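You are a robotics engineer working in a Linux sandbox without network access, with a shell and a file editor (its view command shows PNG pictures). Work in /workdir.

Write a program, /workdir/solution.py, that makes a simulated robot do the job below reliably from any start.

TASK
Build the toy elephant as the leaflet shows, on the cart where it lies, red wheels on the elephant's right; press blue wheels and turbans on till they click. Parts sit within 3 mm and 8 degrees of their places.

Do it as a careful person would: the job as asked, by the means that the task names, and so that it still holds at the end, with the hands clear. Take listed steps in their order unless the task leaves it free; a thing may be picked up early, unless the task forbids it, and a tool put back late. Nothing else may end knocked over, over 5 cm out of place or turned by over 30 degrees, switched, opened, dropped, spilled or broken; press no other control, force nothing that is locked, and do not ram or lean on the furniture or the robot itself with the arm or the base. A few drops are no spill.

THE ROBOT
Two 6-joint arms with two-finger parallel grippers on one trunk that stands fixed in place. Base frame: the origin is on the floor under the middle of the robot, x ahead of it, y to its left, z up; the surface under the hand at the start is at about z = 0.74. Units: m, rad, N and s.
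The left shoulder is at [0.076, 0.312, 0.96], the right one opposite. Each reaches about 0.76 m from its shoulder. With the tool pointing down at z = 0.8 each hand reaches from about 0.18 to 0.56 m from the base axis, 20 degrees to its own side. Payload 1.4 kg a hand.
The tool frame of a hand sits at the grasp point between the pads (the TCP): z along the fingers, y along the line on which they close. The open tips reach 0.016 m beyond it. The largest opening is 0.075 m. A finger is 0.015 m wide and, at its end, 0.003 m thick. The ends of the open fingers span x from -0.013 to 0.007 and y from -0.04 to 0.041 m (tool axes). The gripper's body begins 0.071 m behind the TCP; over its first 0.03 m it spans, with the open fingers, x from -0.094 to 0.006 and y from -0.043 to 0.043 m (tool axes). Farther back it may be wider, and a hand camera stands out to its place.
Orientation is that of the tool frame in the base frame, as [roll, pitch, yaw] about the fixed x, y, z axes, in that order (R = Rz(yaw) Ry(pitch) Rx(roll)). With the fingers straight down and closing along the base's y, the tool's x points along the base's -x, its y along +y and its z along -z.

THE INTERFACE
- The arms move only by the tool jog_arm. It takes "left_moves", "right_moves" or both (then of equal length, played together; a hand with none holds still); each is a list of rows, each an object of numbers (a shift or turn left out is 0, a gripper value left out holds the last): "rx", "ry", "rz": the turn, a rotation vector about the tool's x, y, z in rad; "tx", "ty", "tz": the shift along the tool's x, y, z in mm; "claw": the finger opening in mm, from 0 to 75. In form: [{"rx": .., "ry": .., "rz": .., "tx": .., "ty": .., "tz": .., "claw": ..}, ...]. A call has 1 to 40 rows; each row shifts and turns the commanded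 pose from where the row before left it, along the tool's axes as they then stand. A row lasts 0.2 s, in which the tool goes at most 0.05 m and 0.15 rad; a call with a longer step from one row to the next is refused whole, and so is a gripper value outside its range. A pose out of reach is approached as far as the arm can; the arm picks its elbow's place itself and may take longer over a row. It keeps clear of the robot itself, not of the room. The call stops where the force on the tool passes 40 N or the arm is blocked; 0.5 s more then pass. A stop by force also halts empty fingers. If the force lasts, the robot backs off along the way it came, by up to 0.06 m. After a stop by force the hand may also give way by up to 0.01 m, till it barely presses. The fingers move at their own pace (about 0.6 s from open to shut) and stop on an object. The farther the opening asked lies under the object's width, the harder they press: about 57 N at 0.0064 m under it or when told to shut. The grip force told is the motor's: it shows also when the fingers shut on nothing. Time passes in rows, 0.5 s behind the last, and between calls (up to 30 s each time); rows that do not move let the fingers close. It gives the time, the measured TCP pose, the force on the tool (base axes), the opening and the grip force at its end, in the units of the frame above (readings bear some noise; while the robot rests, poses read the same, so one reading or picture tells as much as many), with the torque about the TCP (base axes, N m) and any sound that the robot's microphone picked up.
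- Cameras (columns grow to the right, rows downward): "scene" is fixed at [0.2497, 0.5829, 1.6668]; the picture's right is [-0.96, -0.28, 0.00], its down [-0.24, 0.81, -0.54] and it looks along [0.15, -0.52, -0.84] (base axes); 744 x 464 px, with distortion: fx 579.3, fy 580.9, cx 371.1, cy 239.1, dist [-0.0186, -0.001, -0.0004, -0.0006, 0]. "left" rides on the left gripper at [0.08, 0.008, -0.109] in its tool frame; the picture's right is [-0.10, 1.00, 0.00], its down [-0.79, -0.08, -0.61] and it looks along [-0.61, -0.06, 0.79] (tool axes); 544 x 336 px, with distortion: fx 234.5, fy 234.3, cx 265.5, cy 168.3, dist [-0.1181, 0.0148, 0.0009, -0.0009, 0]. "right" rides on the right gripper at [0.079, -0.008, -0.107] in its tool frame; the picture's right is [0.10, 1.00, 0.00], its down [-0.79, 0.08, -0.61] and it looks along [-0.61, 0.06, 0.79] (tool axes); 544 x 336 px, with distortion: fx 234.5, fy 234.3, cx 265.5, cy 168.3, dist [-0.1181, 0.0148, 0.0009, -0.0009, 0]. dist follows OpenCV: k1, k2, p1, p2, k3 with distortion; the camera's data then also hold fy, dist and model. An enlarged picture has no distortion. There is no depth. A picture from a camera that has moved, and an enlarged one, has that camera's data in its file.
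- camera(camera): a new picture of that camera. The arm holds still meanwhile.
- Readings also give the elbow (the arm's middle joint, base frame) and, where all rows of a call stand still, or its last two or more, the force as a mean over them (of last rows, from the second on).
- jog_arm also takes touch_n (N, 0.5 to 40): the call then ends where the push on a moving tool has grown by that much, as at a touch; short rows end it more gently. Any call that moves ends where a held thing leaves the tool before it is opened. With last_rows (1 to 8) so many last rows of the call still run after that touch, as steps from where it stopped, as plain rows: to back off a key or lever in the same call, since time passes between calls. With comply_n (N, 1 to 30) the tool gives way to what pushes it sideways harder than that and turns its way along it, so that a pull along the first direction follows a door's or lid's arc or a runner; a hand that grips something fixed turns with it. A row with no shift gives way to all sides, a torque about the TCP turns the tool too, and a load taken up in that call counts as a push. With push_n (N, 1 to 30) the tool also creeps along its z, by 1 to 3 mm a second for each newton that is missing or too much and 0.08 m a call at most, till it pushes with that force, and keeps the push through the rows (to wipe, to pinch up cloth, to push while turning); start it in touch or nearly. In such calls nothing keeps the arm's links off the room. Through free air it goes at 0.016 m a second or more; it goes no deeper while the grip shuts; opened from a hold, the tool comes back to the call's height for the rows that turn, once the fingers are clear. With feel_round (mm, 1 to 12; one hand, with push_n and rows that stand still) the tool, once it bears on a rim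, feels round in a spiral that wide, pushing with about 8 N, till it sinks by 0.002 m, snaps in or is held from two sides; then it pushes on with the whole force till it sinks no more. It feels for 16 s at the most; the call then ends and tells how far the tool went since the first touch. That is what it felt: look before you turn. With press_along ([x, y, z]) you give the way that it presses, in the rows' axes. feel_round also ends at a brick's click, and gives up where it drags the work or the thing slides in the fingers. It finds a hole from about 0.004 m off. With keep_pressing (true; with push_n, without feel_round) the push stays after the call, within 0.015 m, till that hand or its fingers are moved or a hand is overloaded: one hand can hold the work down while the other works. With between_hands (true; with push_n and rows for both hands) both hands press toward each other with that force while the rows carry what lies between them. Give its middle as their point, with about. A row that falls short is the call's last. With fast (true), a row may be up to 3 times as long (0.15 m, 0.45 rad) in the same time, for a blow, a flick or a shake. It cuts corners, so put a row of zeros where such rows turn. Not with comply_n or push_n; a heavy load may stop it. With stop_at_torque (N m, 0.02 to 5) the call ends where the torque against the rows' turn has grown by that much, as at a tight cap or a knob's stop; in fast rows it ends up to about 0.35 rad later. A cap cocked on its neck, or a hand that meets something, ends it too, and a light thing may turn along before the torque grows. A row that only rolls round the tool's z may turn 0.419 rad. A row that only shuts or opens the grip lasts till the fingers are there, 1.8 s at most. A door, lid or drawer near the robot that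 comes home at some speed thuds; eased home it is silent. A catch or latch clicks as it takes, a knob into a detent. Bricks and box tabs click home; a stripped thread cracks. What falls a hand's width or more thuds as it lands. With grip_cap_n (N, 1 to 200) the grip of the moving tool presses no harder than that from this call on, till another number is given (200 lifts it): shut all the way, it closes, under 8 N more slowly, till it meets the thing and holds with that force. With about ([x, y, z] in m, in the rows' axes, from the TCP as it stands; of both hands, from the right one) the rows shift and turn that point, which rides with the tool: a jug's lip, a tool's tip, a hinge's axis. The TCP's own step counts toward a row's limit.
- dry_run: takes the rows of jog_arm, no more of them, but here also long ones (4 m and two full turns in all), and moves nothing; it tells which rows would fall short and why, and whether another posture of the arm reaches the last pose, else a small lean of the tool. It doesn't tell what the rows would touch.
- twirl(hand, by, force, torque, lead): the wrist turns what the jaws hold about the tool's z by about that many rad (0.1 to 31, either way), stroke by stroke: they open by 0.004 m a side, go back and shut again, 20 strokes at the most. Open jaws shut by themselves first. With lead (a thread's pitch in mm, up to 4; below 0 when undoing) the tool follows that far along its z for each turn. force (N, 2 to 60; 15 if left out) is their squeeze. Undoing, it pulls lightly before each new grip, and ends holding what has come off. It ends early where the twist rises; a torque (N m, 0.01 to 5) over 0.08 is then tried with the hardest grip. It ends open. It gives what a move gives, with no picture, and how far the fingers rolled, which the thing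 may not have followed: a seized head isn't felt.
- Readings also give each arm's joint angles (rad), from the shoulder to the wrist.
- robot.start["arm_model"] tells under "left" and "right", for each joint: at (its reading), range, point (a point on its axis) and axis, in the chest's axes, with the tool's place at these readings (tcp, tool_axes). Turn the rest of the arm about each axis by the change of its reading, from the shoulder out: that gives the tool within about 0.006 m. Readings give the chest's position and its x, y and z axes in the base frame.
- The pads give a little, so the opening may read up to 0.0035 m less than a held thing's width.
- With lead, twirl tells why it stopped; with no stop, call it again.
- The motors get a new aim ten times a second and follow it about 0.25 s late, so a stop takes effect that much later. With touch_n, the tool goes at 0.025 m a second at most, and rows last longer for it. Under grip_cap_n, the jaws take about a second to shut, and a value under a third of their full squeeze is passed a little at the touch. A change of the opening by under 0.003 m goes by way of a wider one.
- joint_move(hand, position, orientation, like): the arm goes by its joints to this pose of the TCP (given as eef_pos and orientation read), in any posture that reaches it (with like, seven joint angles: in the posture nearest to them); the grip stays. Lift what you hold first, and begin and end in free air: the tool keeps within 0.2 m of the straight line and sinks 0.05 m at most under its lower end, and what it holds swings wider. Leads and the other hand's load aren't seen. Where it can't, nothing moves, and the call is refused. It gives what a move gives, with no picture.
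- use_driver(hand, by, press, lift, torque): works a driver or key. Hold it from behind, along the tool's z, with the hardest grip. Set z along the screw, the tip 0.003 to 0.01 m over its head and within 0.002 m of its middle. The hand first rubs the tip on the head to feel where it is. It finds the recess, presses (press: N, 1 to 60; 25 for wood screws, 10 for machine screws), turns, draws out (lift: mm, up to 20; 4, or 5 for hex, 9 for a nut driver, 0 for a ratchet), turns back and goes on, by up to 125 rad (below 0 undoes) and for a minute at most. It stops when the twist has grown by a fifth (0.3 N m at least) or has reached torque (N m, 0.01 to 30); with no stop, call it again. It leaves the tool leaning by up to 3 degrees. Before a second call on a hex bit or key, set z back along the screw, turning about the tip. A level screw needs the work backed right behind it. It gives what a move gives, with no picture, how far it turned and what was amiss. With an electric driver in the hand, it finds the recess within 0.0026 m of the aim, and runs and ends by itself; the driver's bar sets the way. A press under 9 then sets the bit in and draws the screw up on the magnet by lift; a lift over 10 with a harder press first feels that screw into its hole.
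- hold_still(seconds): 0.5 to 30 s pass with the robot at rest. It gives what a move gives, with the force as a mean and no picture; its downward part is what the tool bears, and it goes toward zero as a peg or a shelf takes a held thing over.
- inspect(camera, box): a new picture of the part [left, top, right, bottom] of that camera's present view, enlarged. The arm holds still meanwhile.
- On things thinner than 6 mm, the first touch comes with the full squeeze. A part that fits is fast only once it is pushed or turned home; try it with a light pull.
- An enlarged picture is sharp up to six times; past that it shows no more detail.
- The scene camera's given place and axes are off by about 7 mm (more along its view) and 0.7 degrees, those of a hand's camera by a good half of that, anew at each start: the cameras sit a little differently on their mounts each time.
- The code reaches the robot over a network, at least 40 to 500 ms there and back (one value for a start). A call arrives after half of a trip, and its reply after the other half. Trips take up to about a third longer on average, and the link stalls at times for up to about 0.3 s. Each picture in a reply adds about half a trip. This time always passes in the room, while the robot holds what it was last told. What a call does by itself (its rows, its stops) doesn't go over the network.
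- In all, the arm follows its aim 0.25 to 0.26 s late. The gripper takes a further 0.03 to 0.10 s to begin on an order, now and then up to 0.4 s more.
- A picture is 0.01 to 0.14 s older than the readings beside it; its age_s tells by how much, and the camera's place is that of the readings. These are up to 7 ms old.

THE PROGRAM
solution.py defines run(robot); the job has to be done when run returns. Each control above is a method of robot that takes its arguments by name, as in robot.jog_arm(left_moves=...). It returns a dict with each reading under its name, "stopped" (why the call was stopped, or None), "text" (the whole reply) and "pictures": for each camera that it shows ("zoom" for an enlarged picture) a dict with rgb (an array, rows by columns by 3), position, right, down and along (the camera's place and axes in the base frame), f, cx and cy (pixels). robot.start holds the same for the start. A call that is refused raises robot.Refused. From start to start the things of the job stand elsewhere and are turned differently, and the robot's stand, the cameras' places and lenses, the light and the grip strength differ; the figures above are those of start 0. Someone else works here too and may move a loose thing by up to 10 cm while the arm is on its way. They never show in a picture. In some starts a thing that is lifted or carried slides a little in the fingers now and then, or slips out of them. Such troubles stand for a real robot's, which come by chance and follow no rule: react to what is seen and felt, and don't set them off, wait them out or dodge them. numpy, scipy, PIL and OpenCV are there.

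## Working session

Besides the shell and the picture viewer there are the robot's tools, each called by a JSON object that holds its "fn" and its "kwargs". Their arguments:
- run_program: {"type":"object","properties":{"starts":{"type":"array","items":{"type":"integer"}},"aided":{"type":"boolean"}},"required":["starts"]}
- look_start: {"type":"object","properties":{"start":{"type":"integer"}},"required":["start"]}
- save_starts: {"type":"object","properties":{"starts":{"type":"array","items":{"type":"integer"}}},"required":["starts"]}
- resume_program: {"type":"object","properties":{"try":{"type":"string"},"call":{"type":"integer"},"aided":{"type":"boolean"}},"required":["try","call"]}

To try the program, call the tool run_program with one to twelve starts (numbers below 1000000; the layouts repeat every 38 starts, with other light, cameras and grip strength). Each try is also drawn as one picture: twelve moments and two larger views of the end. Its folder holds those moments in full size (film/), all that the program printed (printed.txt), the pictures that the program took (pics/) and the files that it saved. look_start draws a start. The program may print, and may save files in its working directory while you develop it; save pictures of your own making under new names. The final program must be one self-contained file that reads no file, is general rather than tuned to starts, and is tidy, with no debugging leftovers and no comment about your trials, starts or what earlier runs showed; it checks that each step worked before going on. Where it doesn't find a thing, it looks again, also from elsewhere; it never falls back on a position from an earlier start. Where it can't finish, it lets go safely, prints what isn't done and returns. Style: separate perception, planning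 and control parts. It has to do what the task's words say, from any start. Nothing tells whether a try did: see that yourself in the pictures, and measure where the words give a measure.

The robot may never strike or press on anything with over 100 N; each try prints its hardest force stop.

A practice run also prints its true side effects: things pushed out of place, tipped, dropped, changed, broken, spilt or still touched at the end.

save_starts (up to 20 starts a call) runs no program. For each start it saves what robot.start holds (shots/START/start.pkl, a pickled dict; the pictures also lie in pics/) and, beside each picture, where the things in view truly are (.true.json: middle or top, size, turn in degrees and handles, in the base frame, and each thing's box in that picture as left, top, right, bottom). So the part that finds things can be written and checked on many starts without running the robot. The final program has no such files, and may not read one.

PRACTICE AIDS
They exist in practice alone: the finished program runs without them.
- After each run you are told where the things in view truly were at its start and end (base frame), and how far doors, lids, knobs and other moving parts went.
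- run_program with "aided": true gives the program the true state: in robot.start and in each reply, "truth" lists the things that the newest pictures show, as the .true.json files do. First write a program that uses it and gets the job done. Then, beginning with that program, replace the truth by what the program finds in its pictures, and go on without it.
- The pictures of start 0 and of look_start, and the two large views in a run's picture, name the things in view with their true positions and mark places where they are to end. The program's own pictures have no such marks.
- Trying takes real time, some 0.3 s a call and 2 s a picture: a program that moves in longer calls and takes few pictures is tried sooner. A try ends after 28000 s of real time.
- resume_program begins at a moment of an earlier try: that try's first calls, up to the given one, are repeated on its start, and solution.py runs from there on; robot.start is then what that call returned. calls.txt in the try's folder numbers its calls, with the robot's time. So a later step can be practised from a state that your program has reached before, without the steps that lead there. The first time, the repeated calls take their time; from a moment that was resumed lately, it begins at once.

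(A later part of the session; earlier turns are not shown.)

```bash
cd /workdir && cat src/j_fitter.py src/k_builder.py
```

```text
# ======================================================================
# Control: taking, fitting and pressing one part
# ======================================================================

IN_GRIP = variances((0.6, 0.25, 0.6), (0.8, 1.5, 0.8))
SLIPPED = variances((4, 0.3, 4), (1, 10, 1))
DISPLACED = variances(3, 5)
SQUEEZE = 7


class Fitter:
    """Handles one part at a time; `taken` is the stance of the last grip, and `gripped` how the part then sat."""

    def __init__(self, world, planner, drive, mover, lookout):
        self.world, self.planner, self.drive, self.mover, self.lookout = world, planner, drive, mover, lookout
        self.taken = self.gripped = None

    def take(self, part, stance):
        """Grips a part and lifts it."""
        world, drive, hand, planned = self.world, self.drive, stance.hand, part.pose

        def tool():
            return part.kind.nearest(part.pose, planned) @ inv(planned) @ stance.tool

        self.mover.make_room(hand, [stance.tool, shifted(stance.tool, stance.lead_out)])
        self.mover.travel(hand, shifted(stance.tool, stance.lead_out), stance.opening)
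        hand.engaged = stance
        for shares in ((1, 0.55), ()):
            if pictures := self.lookout.close_ups(part):
                pictures += [hand.camera.shoot()] if shares else []
                part.known = world.follow(part, pictures, (0.2 * ON_TABLE, 25 * ON_TABLE))
            if not part.known or apart(tool(), stance.tool) > 3.5:
                raise Setback(f"the {part.kind.name} isn't where it was")
            for share in shares:
                drive.settle(hand, shifted(tool(), share * stance.lead_out), 1.2, loose=unit(stance.lead_out))
            drive.settle(hand, tool(), 0.9)
        drive.grip(hand, stance.grip.width - SQUEEZE, 4 if stance.askew else 200)
        self.taken = stance
        if not self.holds(hand, 8 if stance.askew else 2):
            raise Setback(f"the fingers don't close on the {part.kind.name} as they should")
        part.hand_to(hand, IN_GRIP)
        part.T = inv(stance.grip.T) if stance.askew else self.centred(part, stance.grip)
        hand.held, self.gripped = part, part.T
        self.lift(stance)
        if stance.askew:
            drive.grip(hand, stance.grip.width - SQUEEZE)
        self.check_held(hand)
        hand.engaged, self.gripped = None, part.T

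    def lift(self, stance):
        """Lifts the gripped part, pulling a little harder while it is wedged in its rack."""
        hand, start, lead = stance.hand, stance.hand.pose, stance.lead_in
        for share, further in pairwise((0, 1, 1.7, 2.5)):
            self.drive.slide(hand, shifted(start, share * lead), shifted(start, further * lead), 3)
            if gap(hand.pose, start)[:3] @ unit(lead) > norm(lead) - 7:
                return
        name = hand.held.kind.name
        self.let_go(stance)
        raise Setback(f"the {name} is stuck")

    @staticmethod
    def centred(part, grip):
        """A part's pose in the hand once the fingers have pushed it to their middle."""
        due = part.kind.nearest(inv(grip.T), part.T)
        return shifted(part.T, (apply(due, part.kind.centre) - apply(part.T, part.kind.centre)) * Y)

    def holds(self, hand, excess=2):
        return -4.5 < hand.opening - self.taken.grip.width < excess

    def check_held(self, hand, point=None, radius=None):
        part = hand.held
        if not self.holds(hand):
            raise Setback(f"the {part.kind.name} has slipped")
        if not self.find_held(part, (0.1 * IN_GRIP, SLIPPED), point, radius):
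            raise Setback(f"the {part.kind.name} isn't seen in the hand")

    def find_held(self, part, strays, point=None, radius=None):
        """Refits the held part. A faint likeness will do if no picture shows it sitting otherwise."""
        for pictures in self.lookout.views(part, point, radius):
            if self.world.follow(part, pictures, strays, [self.gripped]):
                return True
        return self.world.follow(part, self.lookout.close_ups(part, point, radius), strays[:1], least=FAINT)

    def bring(self, transfer):
        """Carries the held part to its place's lead-in; the stance there, for the grip as it really is."""
        hand = transfer.take.hand
        stance = self.planner.amend(transfer)
        if stance is None:
            raise Setback(f"the {transfer.part.kind.name} sits badly in the hand")
        self.mover.make_room(hand, stance.tools())
        self.mover.travel(hand, shifted(stance.tool, stance.lead_in))
        hand.engaged = stance
        self.check_held(hand)
        return stance

    def let_go(self, stance, site=None):
        hand = stance.hand
        part, hand.held = hand.held, None
        with suppress(Setback):
            self.drive.relax(hand)
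        if site:
            self.world.count_fitted(part, site)
        else:
            part.hand_to(self.world.bench, ON_TABLE)
        self.drive.grip(hand, stance.opening)

    def withdraw(self, hand):
        """Draws a hand straight back from the work."""
        stance, hand.engaged = hand.engaged, None
        lead = stance.lead_in if hand.held else stance.lead_out
        left = np.clip(1 - gap(hand.pose, stance.tool)[:3] @ lead / (lead @ lead), 0, 1.2)
        self.drive.slide(hand, hand.pose, shifted(hand.pose, left * lead), 4)
        self.drive.arms[hand].learn(0.3)

    def free_hands(self):
        """Draws both hands back from the work, and sets down what they still hold."""
        for hand in self.world.hands.values():
            if hand.held and not self.holds(hand, np.inf):
                self.world.lose(hand.held)
                hand.held = None
        with suppress(Setback):
            self.drive.relax(*self.world.hands.values())
        for hand in self.world.hands.values():
            if hand.engaged and not hand.held:
                self.mover.open(hand, max(hand.engaged.opening, hand.opening + 5))
        for hand in self.world.hands.values():
            if hand.engaged:
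                self.withdraw(hand)
        for hand in self.world.hands.values():
            if hand.held:
                self.put_back(hand)

    def put_back(self, hand):
        """Sets the held part down somewhere free, or where it was taken if it isn't known how it sits."""
        part, stance = hand.held, self.taken
        seen = self.find_held(part, (IN_GRIP, SLIPPED, 6 * SLIPPED))
        transfer = self.planner.refuge(hand, stance.grip.width) if seen and self.holds(hand) else None
        if transfer:
            self.set_down(self.bring(transfer), transfer.place)
            return
        self.mover.travel(hand, shifted(stance.tool, stance.lead_in))
        hand.engaged = stance
        for height in np.arange(20, -1, -5):
            self.drive.slide(hand, hand.pose, shifted(stance.tool, height * Z), 2)
            if gap(hand.pose, stance.tool)[2] > height + 3:
                break
        self.let_go(stance)
        part.known = False
        self.withdraw(hand)

    def abandon(self, hand):
        """Lowers the held part as far as there is room under it, and lets go."""
        start, drop = hand.pose, self.planner.room_below(hand) * Z
        with suppress(Setback):
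            self.drive.slide(hand, start, shifted(start, -drop), 3)
        self.let_go(self.taken)
        self.drive.slide(hand, hand.pose, shifted(start, 20 * Z))

    def set_down(self, stance, place):
        """Sets the held part on the table, or in its rack."""
        world, drive, hand, part = self.world, self.drive, stance.hand, stance.hand.held
        T = part.kind.nearest(place.T, stance.tool @ part.T)
        tool = T @ inv(part.T)
        drive.settle(hand, shifted(tool, 14 * Z), 1.0, loose=Z)
        drive.slide(hand, shifted(tool, 14 * Z), shifted(tool, -1.5 * Z), 2)
        self.let_go(stance)
        part.put(inv(world.bench.pose) @ T, ON_TABLE, world.bench)
        self.withdraw(hand)
        part.known = world.follow(part, self.lookout.close_ups(part), (ON_TABLE, 25 * ON_TABLE))

    def insert(self, stance, site, backing=None):
        """Fits the held part to its site and lets go of it."""
        hand, insertion = stance.hand, Insertion(self.world, self.drive, stance, site)
        downward, mouth = insertion.way[2] < -0.9, insertion.mouth()
        for attempt in range(5):
            if downward and attempt % 2 == 0:
                self.lookout.view(self.world.other(hand), mouth, 33, 220, skip=attempt // 2,
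                                  across=unit(hand.camera.pose[:3, 3] - mouth), bulk=10 + 0.6 * site.kind.radius)
                self.check_held(hand)
            self.line_up(insertion)
            if insertion.feed(attempt) and (not site.clicks or insertion.press(backing, attempt)):
                break
            insertion.back_off()
        else:
            raise Setback(f"the {site.name} doesn't go home")
        if downward:
            insertion.straighten()
        self.let_go(stance, site)
        self.withdraw(hand)

    def line_up(self, insertion):
        """Brings the part just in front of its site, by what the cameras show."""
        site, hand = insertion.site, insertion.hand
        insertion.settle(site.depth + 9, 1.5)
        for _ in range(4):
            insertion.settle(site.depth + 4, 0.8)
            before = insertion.miss()
            self.world.part_at(site.base).loosen(SLIGHTLY)
            self.check_held(hand, (insertion.mouth() + hand.held.centre) / 2, site.kind.radius + 25)
            if norm(insertion.miss() - before) < 1:
                break
            hand.linkage.loosen()
        insertion.settle(site.depth + 2.5, 0.5)

    def back(self, stance, axle):
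        """Pushes an axle home with the shut fingertips, and leaves them on its wheel."""
        world, drive, hand, way = self.world, self.drive, stance.hand, -unit(stance.lead_in)
        self.mover.make_room(hand, stance.tools())
        self.mover.travel(hand, shifted(stance.tool, stance.lead_in), 0)
        hand.engaged = stance
        world.follow(axle, self.lookout.close_ups(axle) + [hand.camera.shoot()], (SLIGHTLY, DISPLACED))
        home = world.goal(axle.site)
        tool = shifted(stance.tool, gap(home, stance.tool @ inv(stance.grip.T))[:3])
        start = shifted(tool, (gap(axle.pose, home)[:3] @ way - 5) * way)
        drive.settle(hand, start, 0.8, loose=way)
        drive.slide(hand, start, shifted(tool, 0.5 * way), 2)
        drive.arms[hand].learn(0.3, way)
        drive.push({hand: (tool, 1.5 * way)})
        axle.put(AXLE.nearest(axle.site.T, axle.T), variances(*axle.site.play), world.cart)


class Insertion:
    """The last stretch of a held part's way into its site. Distances count back from where it is home."""

    def __init__(self, world, drive, stance, site):
        self.world, self.drive, self.stance, self.site = world, drive, stance, site
        self.hand, self.part, self.arm = stance.hand, stance.hand.held, drive.arms[stance.hand]
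        self.way, self.clicks = world.goal(site)[:3, :3] @ site.way, drive.clicks

    def mouth(self):
        return apply(self.world.goal(self.site), self.site.lead - self.site.depth * self.site.way)

    def tool(self, distance):
        goal = self.site.kind.nearest(self.world.goal(self.site), self.stance.tool @ self.part.T)
        return goal @ pose(-distance * self.site.way) @ inv(self.part.T)

    def miss(self):
        return apply(self.part.pose, self.site.lead) - apply(self.world.goal(self.site), self.site.lead)

    def distance(self):
        return -self.miss() @ self.way

    def clicked(self):
        return self.site.clicks and self.drive.clicks > self.clicks

    def settle(self, distance, tolerance):
        self.drive.settle(self.hand, self.tool(distance), tolerance, apply(self.part.T, self.site.lead), self.way)

    def feed(self, attempt):
        """Feeds the part in, and stirs it where it sticks; has it got as far as it goes without force?"""
        site, aimed, stuck = self.site, self.site.depth + 2.5, np.inf
        enough = site.short + (3.5 if site.clicks or site.short else 1.5)
        while self.distance() > enough and not self.clicked():
            ahead = max(aimed - (5.5 if aimed > site.depth - 5 else 12), site.short - 0.5)
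            self.drive.slide(self.hand, self.tool(aimed), self.tool(ahead), 2)
            aimed, reached = ahead, self.distance()
            if reached > max(enough, aimed + 2):
                self.stir(attempt)
                aimed = self.distance()
                if aimed > max(enough, min(reached, stuck) - 1):
                    return self.clicked() or aimed < (site.depth - 4.5 if site.clicks else min(3, site.depth / 2))
                stuck = aimed
            elif aimed > site.short + 3:
                self.arm.learn(0.3, self.way)
        return True

    def stir(self, attempt):
        """Leans lightly on the part while leading it round a small spiral."""
        tool, axes = self.tool(self.distance() - 1), pointing(self.way)
        angles = np.arange(1, 25) * np.pi / 4
        radii = (2.5 + 0.7 * attempt) * np.sin(angles / 6)
        targets = [self.hand.exact_joints(shifted(tool, r * axes @ rz(a) @ X)) for a, r in zip(angles, radii)]
        force = (1.5 + 0.5 * attempt) * self.way
        self.drive.play({self.hand: self.arm.rows(targets[:1], force) + self.arm.rows(targets[1:], force)})

    def back_off(self):
        self.drive.slide(self.hand, self.tool(self.distance()), self.tool(self.site.depth + 9), 3)
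        self.arm.learn(0.3)

    def lean(self, force, backing):
        pushes = {self.hand: (self.tool(self.distance()), force * self.way)}
        if backing:
            pushes[backing.hand] = (backing.tool, -(force + 1) * self.way)
        self.drive.push(pushes)

    def press(self, backing, attempt):
        """Presses harder and harder, against the other hand if that backs the work; has it clicked?"""
        if backing:
            backing.tool = backing.hand.pose
        for force in np.arange(4, 11 + 1.5 * attempt, 3):
            self.lean(force, backing)
            if self.clicked():
                break
        self.drive.relax(self.hand, *([backing.hand] if backing else []))
        return self.clicked()

    def straighten(self):
        """Leads the part to the middle of its play, and with it the seat, which turns easily on its peg."""
        for seat in (part for part in self.world.parts if part.kind is SEAT and part.site):
            if self.site.kind in (RIDER, TURBAN):
                seat.put(pose(seat.T[:3, 3], SEAT.nearest(seat.site.T, seat.T)[:3, :3]), SLIGHTLY, seat.parent)
        self.settle(self.distance(), 0.6)


# ======================================================================
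# The job
# ======================================================================

MOST_SETBACKS, MOST_CARRIES = 8, 14


class Builder:
    """Takes the leaflet's steps in order, and makes sure of each before the next."""

    def __init__(self, robot):
        self.world = World(robot)
        self.planner, self.drive = Planner(self.world), Drive(robot, self.world)
        self.mover = Mover(self.world, self.planner, self.drive)
        self.lookout = Lookout(self.world, self.planner, self.mover)
        self.fitter = Fitter(self.world, self.planner, self.drive, self.mover, self.lookout)
        self.setbacks, self.carries = Counter(), Counter()
        self.shunned = {site: [] for site in SITES}

    def misfit(self, site):
        """How far a site's part is from its place, as a share of what is allowed."""
        part = self.world.part_at(site)
        goal = part.kind.nearest(self.world.goal(site), part.pose)
        return max(norm(part.centre - apply(goal, part.kind.centre)) / 3, norm(gap(part.pose, goal)[3:]) / (8 * DEG))

    def is_done(self, site):
        part = self.world.part_at(site)
        return part is not None and part.approved

    def undone(self):
        return [site for site in SITES if not self.is_done(site)]

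    def build(self):
        """Works till a review finds every part in its place."""
        surveyed = shaken = False
        while True:
            site = next(iter(self.undone()), None)
            try:
                if not surveyed:
                    self.lookout.survey()
                    surveyed = True
                if site and not shaken:
                    self.advance(site)
                    continue
                self.stand_back()
                self.review()
                shaken = False
                if not self.undone():
                    return
            except Setback as setback:
                print(f"Setback at the {site.name if site else 'review'}: {setback}")
                self.setbacks[site] += 1
                if self.setbacks[site] > MOST_SETBACKS:
                    raise
                if site and not shaken and self.fitter.taken:
                    self.shunned[site].append(self.fitter.taken)
                shaken = True

    def stand_back(self):
        self.fitter.free_hands()
        for hand in self.world.hands.values():
            self.mover.park(hand)

    def give_up(self):
        for _ in range(3):
            with suppress(Setback):
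                return self.stand_back()
        for hand in self.world.hands.values():
            with suppress(Setback):
                if hand.held:
                    self.fitter.abandon(hand)
                self.mover.park(hand)

    def review(self):
        """Looks whether the fitted parts still sit where they did."""
        for site in SITES:
            if self.world.part_at(site) and not site.clicks:
                self.inspect(site)

    def inspect(self, site):
        """Looks at a fitted part, with what is on it, till it is seen in its place or thrice out of it."""
        part = self.world.part_at(site)
        before, sightings = part.T, []
        allowed = 1 if part.approved else min(0.75 + 0.08 * self.setbacks[site], 1)
        for pictures in self.lookout.views(part):
            part.put(before, variances(*site.play), part.parent)
            if self.world.follow(part, pictures, (SLIGHTLY, DISPLACED)):
                sightings.append(part.T)
                if self.misfit(site) < (0.5 if len(sightings) == 1 else allowed) or len(sightings) == 3:
                    break
        if sightings:
            part.T = sightings[-1]
            part.approved = self.misfit(site) < allowed
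        else:
            self.world.lose(part)

    def advance(self, site):
        """Makes the next carry or push that a site calls for."""
        world, fitter, part = self.world, self.fitter, self.world.part_at(site)
        self.carries[site] += 1
        fitter.taken = None
        if self.carries[site] > MOST_CARRIES:
            raise Setback("it takes too many carries")
        if part and site.kind is not AXLE:
            world.unfit(part)
        self.lookout.refresh()
        backing = self.planner.backing(site.base or site) if site.kind in (AXLE, WHEEL) else None
        if site.kind in (AXLE, WHEEL) and backing is None:
            raise Setback("the axle is out of reach")
        if not world.part_at(site):
            self.carry(site, backing)
        if part := world.part_at(site):
            if site.kind is AXLE:
                fitter.back(backing, part)
            if backing:
                fitter.withdraw(backing.hand)
            self.inspect(site.base if site.clicks else site)
            if not self.is_done(site):
                raise Setback("it doesn't sit in its place")

    def carry(self, site, backing):
        transfer, fitter = self.planner.next_carry(site, backing, self.shunned[site]), self.fitter
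        if transfer is None:
            raise Setback("no way to do it was found")
        fitter.take(transfer.part, transfer.take)
        stance = fitter.bring(transfer)
        if transfer.place.site is None:
            fitter.set_down(stance, transfer.place)
        elif site.kind is WHEEL:
            fitter.back(backing, self.world.part_at(site.base))
            fitter.insert(stance, site, backing)
        else:
            fitter.insert(stance, site)


def run(robot):
    builder = Builder(robot)
    try:
        builder.build()
        print("The elephant is built.")
    except Setback as setback:
        builder.give_up()
        print(f"Stopped, since {setback}. Not done: {', '.join(site.name for site in builder.undone())}.")
```

```bash
cd /workdir && cat src/f_world.py
```

```text
# ======================================================================
# Perception: the hands, the cameras and the parts, and how to find them
# ======================================================================

FAINT, SEEN, SURE = 0.3, 0.48, 0.66
ON_TABLE = variances((1, 1, 0.05), (0.1, 0.1, 3))
SLIGHTLY, GUESSED = variances(0.15, 0.2), variances(0.5, 1)


def camera_pose(data):
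    u, _, v = np.linalg.svd(np.column_stack([data["right"], data["down"], data["along"]]))
    return pose(1000 * np.array(data["position"]), u @ v)


def tool_reading(reply, hand):
    return pose(1000 * np.array(reply[hand + "_eef_pos"]),
                Rotation.from_euler("xyz", reply[hand + "_orientation"]).as_matrix())


class Body(list):
    """(shape, pose) pairs; `misread` takes them to where the robot's own readings put them."""

    def __init__(self, pieces, misread=pose()):
        super().__init__(pieces)
        self.misread = misread


class Camera(Frame):
    def __init__(self, robot, name, belief, T, covariance, parent=None):
        super().__init__(belief, T, covariance, parent)
        self.robot, self.name = robot, name
        self.first = Picture(robot.start["pictures"][name], self)

    def shoot(self):
        return Picture(self.robot.camera(camera=self.name)["pictures"][self.name], self)

    def box(self, point, radius):
        """The part of the view that holds this ball, or None if it lies outside."""
        seen, size = apply(inv(self.pose), point), self.first.size
        middle = self.first.project(seen)
        if seen[2] < 30 or not self.first.contains(middle):
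            return None
        half = np.clip(radius * self.first.focal[0] / seen[2] / size[1], 1 / 12, 1 / 2) * size
        middle = np.clip(middle, half, size - half)
        return [int(round(v)) for v in (*(middle - half), *(middle + half))]

    def zoom(self, point, radius):
        box = self.box(point, radius)
        return box and Picture(self.robot.inspect(camera=self.name, box=box)["pictures"]["zoom"], self)


class Hand(Frame):
    """The true tool frame of an arm, with all that rides on it; `engaged` is its stance while it is close to the work."""

    def __init__(self, robot, name, belief):
        self.name, self.kinematics = name, Kinematics(name)
        self.linkage = Linkage(belief, self.kinematics)
        super().__init__(belief, pose((0.4, 0, -1)), variances(0.4, 0.1), self.linkage, hand_shape(SIDE[name]))
        mount = inv(tool_reading(robot.start, name)) @ camera_pose(robot.start["pictures"][name])
        self.camera = Camera(robot, name, belief, mount, variances(3.2, 0.25), self)
        self.fingers = [Fixed(pose(), self, shape) for shape in FINGERS.values()]
        self.links = [Fixed(pose(), None, shape) for shape in LINKS]
        self.opening, self.held, self.engaged = 75.0, None, None

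    def read(self, q, sense, opening):
        self.linkage.read(q, sense)
        self.opening = opening
        for finger, side in zip(self.fingers, FINGERS):
            finger.T = pose(side * opening / 2 * Y)
        for link, T in zip(self.links, self.link_poses(q)):
            link.T = T

    def joints(self, T):
        """About what the joints read when the tool is truly at this pose, or at each of these."""
        errors = self.linkage.errors
        return self.kinematics.inverse(inv(self.linkage.base(errors)) @ T @ inv(self.T)) - errors[:6]

    def exact_joints(self, T):
        q, linkage = self.joints(T), self.linkage
        return q + linkage.errors[:6] - linkage.bend(linkage.errors, self.kinematics.gravity(q)) - linkage.slack

    def tool_at(self, q):
        errors = self.linkage.errors
        return self.linkage.base(errors) @ self.kinematics.forward(q + errors[:6]) @ self.T

    def margin(self, T):
        return self.kinematics.margin(self.joints(T))

    def link_poses(self, q):
        errors = self.linkage.errors
        base, (_, points, axes) = self.linkage.base(errors), self.kinematics.chain(q + errors[:6])
        return [base @ pose(a, tool_axes(b - a, axes[1])) for a, b in zip(points[1:4], points[2:5])]

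    def body(self, T, opening, laden=False):
        """The fingers, the hand, the arm's links and, if `laden`, the held part, with the tool at T."""
        q = self.joints(T)
        fingers = [(shape, T @ pose(side * opening / 2 * Y)) for side, shape in FINGERS.items()]
        load = [(self.held.kind.hulls, T @ self.held.T)] if laden and self.held else []
        return Body([*fingers, (self.shape, T), *zip(LINKS, self.link_poses(q)), *load], self.kinematics.forward(q) @ inv(T))


class Holder(Fixed):
    def __init__(self, bench, shape):
        super().__init__(pose(), bench, shape)
        self.points = surface_points(shape, 4)


class Part(Frame):
    """It is `known` while its pose is; once fitted it has a `site`, and is `approved` when found to sit well there."""

    def __init__(self, belief, kind, parent, T=None, covariance=ON_TABLE):
        super().__init__(belief, pose() if T is None else T, covariance, parent, kind.shape)
        self.kind, self.points, self.known = kind, kind.points, T is not None
        self.site, self.approved = None, False

    @property
    def centre(self):
        return apply(self.pose, self.kind.centre)


class World:
    """All that is believed about the room. The frame `bench` carries the holders and whatever lies on the table."""

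    def __init__(self, robot):
        belief = self.belief = Belief()
        self.hands = {name: Hand(robot, name, belief) for name in HANDS}
        self.scene = Camera(robot, "scene", belief, camera_pose(robot.start["pictures"]["scene"]), variances(7, 0.6))
        self.bench = Frame(belief, pose(), variances(0, 0))
        self.holders = [Holder(self.bench, shape) for shape in holder_shapes()]
        self.cart = Part(belief, CART, self.bench, pose(), variances((0.5, 0.5, 0.05), (0.05, 0.05, 0.4)))
        self.parts = [Part(belief, kind, self.bench, T, variances((0.5, 0.5, 0.2), 0.7)) for kind, T in RACKED]
        self.parts += [Part(belief, kind, self.bench) for kind in LOOSE_KINDS]
        self.leaflet = Frame(belief, pose((220, -10, 0)), variances((25, 60, 1), (0, 0.3, 5)), self.bench, [LEAFLET])
        self.screens = [self.leaflet, Fixed(pose(), None, TRUNK)]

    def things(self):
        roots = [part for part in (self.cart, *self.parts) if part.known and part.site is None]
        return [*self.holders, *(kin for part in roots for kin in self.family(part))]

    def present(self):
        arms = [frame for hand in self.hands.values() for frame in (hand, *hand.fingers, *hand.links)]
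        return [*self.things(), *self.screens, *arms]

    def other(self, hand):
        return next(other for other in self.hands.values() if other is not hand)

    def part_at(self, site):
        """The part that fills a site; the cart is the base of all, and what has clicked goes with its base."""
        if site is None:
            return self.cart
        base = self.part_at(site.base)
        return next((part for part in self.parts if part.parent is base and (part.site is site or site.clicks)), None)

    def count_fitted(self, part, site):
        """Counts a part as fitted. One that has clicked is home beyond doubt, though its base may have given way."""
        base = self.part_at(site.base)
        part.hand_to(base, variances(*site.play))
        part.site, part.approved = site, site.clicks
        if site.clicks:
            part.T = part.kind.nearest(site.T, part.T)
            base.loosen(variances(*site.base.play))

    def unfit(self, part):
        """Counts a part as a spare one again."""
        part.hand_to(self.bench, 4 * SLIGHTLY)
        part.site, part.approved = None, False

    def lose(self, part):
        """Counts a part as missing, and with it all that merely stood on it."""
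        for child in self.parts:
            if child.parent is part and not child.site.clicks:
                self.lose(child)
        self.unfit(part)
        part.known = False

    def lies_loose(self, thing):
        return thing in self.parts and thing.parent is self.bench and thing.kind in LOOSE_KINDS

    def free_racks(self, kind):
        return [T for racked, T in RACKED if racked is kind and all(
            norm(gap(part.pose, self.bench.pose @ T)[:3]) > 30
            for part in self.parts if part.known and part.parent is self.bench)]

    def goal(self, site):
        """Where the part of a site belongs, as the toy stands now."""
        base = self.part_at(site.base)
        return (self.goal(site.base) if base is None else base.pose) @ site.T

    def stage(self, picture):
        stage = Stage(picture, picture.mount.pose, [(frame.shape, frame.pose) for frame in self.present()])
        if picture.gain is None:
            stage.expose()
        return stage

    def in_sight(self, camera, part):
        """The share of a part that a camera should see."""
        if camera.box(part.centre, 1) is None:
            return 0.0
        points, present = part.kind.points, self.present()
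        rays = unit(apply(part.pose, points[::len(points) // 40]) - camera.pose[:3, 3])
        stage = Stage(None, camera.pose, [(frame.shape, frame.pose) for frame in present])
        return float(np.mean(stage.cast(rays)[0] == present.index(part)))

    def family(self, part):
        """A part with all that has been fitted to it."""
        return [part, *(kin for child in self.parts if child.parent is part for kin in self.family(child))]

    def fit(self, pictures, sought=()):
        """Fits all known things; the sought ones may be well off, and are searched for in the first picture."""
        things = self.things()
        steady = [thing for thing in things if thing not in sought and not isinstance(thing.parent, Hand)]
        searches = [(picture, steady) for picture in pictures] + [(pictures[0], sought)]
        return self.belief.fit(pictures, self.present(), things, searches)

    def observe(self, pictures):
        fit = self.fit(pictures)
        if any(o.support > SEEN and len(o.points) > 25 for _, o, _ in fit.views):
            self.belief.adopt(fit)
        return fit

    def trial(self, part, pictures, stray, guess=None):
        """A fit that allows the part this much more covariance, around a guessed pose if one is given."""
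        prior, T = self.belief.P.copy(), part.T
        part.loosen(stray)
        part.T = T if guess is None else guess
        fit = self.fit(pictures, self.family(part))
        fit.x[part.slots] = gap(nudged(part.T, fit.x[part.slots]), T)
        self.belief.P, part.T = prior, T
        return fit

    def follow(self, part, pictures, strays, guesses=(), least=SEEN):
        """Refits a part, allowing it the least of these covariances that explains the pictures; is it there?

        Other guesses of its pose are tried first, and each picture that dissents gets its turn to lead the search.
        """
        if not pictures:
            return False
        family = self.family(part)

        def better(fit, rival):
            return rival if rival.accord(*family) > fit.accord(*family) + 0.02 else fit

        trials = [self.trial(part, pictures, GUESSED, T) for T in guesses if apart(T, part.T) > 2.5]
        best = reduce(better, trials + [self.trial(part, pictures, stray) for stray in strays])
        for outline in best.outlines(part):
            if outline.picture is not pictures[0] and outline.support < SEEN and len(outline.points) > 12:
                reordered = sorted(pictures, key=lambda picture: picture is not outline.picture)
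                best = better(best, self.trial(part, reordered, strays[-1]))
        if best.best_support(part) < least:
            return False
        self.belief.adopt(best)
        return True

    def find_bench(self, picture):
        """Searches a picture for the cart and the racks around it."""
        spots, rated = np.array(list(product(np.arange(-50, 50, 8), repeat=2))), []
        for middle in product(np.arange(300, 601, 100), np.arange(-200, 301, 100)):
            self.bench.put(pose((*middle, TABLE)), variances(0, 0), None)
            picture.gain = None
            outlines = self.stage(picture).outlines(range(len(self.things()))).values()
            steps = np.c_[spots, np.zeros((len(spots), 4))]
            scores = sum((o.rate(steps, o.T[:3, 3], 2 + 3 * o.scale, 30) for o in outlines), np.zeros(len(steps)))
            rated.append((scores.max(), *(middle + spots[scores.argmax()])))
        for _, x, y in sorted(rated, reverse=True)[:3]:
            self.bench.put(pose((x, y, TABLE)), variances((12, 12, 1), (0.1, 0.1, 2)), None)
            picture.gain = None
            fit = self.fit([picture])
            if fit.support(*self.things()) > SEEN and fit.count(*self.things()) > 150:
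                self.belief.adopt(fit)
                return True
        return False

    def align(self, frames, picture):
        """Searches a picture for frames that move as one, and refits them alone; were they found?"""
        fit = self.belief.fit([picture], self.present(), frames, [(picture, frames)])
        if fit.support(*frames) > SEEN:
            self.belief.adopt(fit)
        return fit.support(*frames) > SEEN

    def patches(self, picture, kind):
        """Patches of a kind's paint that no known thing explains: (place on the bench, rays), likeliest first."""
        stage, eye = self.stage(picture), picture.mount.pose[:3, 3]
        tint = np.max([picture.tinted(paint) for paint in kind.paints], 0)
        rows, columns = np.nonzero(tint)
        rays = picture.sight(np.c_[columns, rows])
        height = apply(self.bench.pose @ kind.rests[0][0], kind.centre)[2]
        distances = (height - eye[2]) / np.minimum(rays[:, 2], -0.01)
        spots = apply(inv(self.bench.pose), eye + rays * distances[:, None])[:, :2]
        free = ((WORK_AREA[0] < spots) & (spots < WORK_AREA[1])).all(1)
        free[free] = stage.cast(rays[free])[0] < 0
        mask = np.zeros(tint.shape, np.uint8)
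        mask[rows[free], columns[free]] = 1
        mask &= cv2.blur(mask.astype(np.float32), (3, 3)) > 0.5
        labels = (cv2.connectedComponents(cv2.dilate(mask, np.ones((5, 5))))[1] * mask)[rows, columns]
        found = []
        for label in np.flatnonzero(np.bincount(labels, minlength=1)[1:] >= 8) + 1:
            i = np.flatnonzero(labels == label)
            size = norm(distances[i]) / picture.focal[0] / kind.radius
            if 0.2 < size < 3.5:
                thin, long = np.linalg.eigvalsh(np.cov(rows[i], columns[i])) + 0.1
                merit = 3 * tint[rows[i], columns[i]].mean() - abs(np.log(size)) - 0.3 * np.log(long / thin)
                found.append((merit, spots[i].mean(0), rays[i[::len(i) // 60 + 1]]))
        return [(spot, rays) for _, spot, rays in sorted(found, key=lambda item: -item[0])]

    def guesses(self, part, picture, spot, rests):
        """Poses on the bench near a spot in which the part would best fit a picture, with their scores."""
        self.stage(picture)
        kind, bench, rated = part.kind, self.bench.pose, []
        near = [(thing.shape, thing.pose) for thing in self.present()]
        reach = 3 + 0.2 * kind.radius
        for rest, period in rests:
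            for yaw in np.arange(0, period - 0.01, 22.5 * DEG):
                T = bench @ pose((*spot, 0), rz(yaw)) @ rest
                outline = Stage(picture, picture.mount.pose, [(part.shape, T), *near]).outlines([0], 80).get(0)
                if outline is not None and len(outline.points) > 25:
                    pivot = apply(T, kind.centre)
                    spin = 10 if period > 1 else 0
                    step, score = best_nudge([outline], pivot, variances((reach, reach, 0), (0, 0, spin)), 120)
                    rated.append((score, inv(bench) @ shifted(turn(step[3:], pivot) @ T, step[:3])))
        return sorted(rated, key=lambda item: -item[0])

    def find(self, part, picture, rests, most=4):
        """Looks for a part in a wide picture, and takes the likeness that enlarged ones bear out best."""
        likenesses = []
        for spot, rays in self.patches(picture, part.kind)[:most]:
            likenesses += self.likenesses(part, picture, spot, rays, rests)
            if any(merit > SURE for merit, _, _ in likenesses):
                break
        if likenesses:
            _, fit, T = max(likenesses, key=lambda item: item[0])
            part.put(T, 4 * ON_TABLE, self.bench)
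            part.known = True
            self.belief.adopt(fit)
        return part.known

    def likenesses(self, part, picture, spot, rays, rests):
        """(merit, fit, pose) for each pose in which a missing part would explain a patch."""
        kind, found = part.kind, []
        close = picture.mount.zoom(apply(self.bench.pose @ pose((*spot, 0)) @ rests[0][0], kind.centre), kind.radius + 20)
        for score, T in self.guesses(part, close, spot, rests)[:3] if close else ():
            part.put(T, 4 * ON_TABLE, self.bench)
            part.known = True
            if score > 0.2 and np.mean(self.stage(picture).cast(rays)[0] >= 0) > 0.55:
                fit = self.fit([close])
                foreign = any(zone.distance(apply(T, kind.centre[None]))[0] < 10 for zone in NEIGHBOURS)
                if fit.best_support(part) > (SURE if foreign else SEEN):
                    found.append((fit.best_support(part) - 0.08 * (kind.rest_like(T) is not kind.rests[0]), fit, T))
            part.known = False
        return found
```

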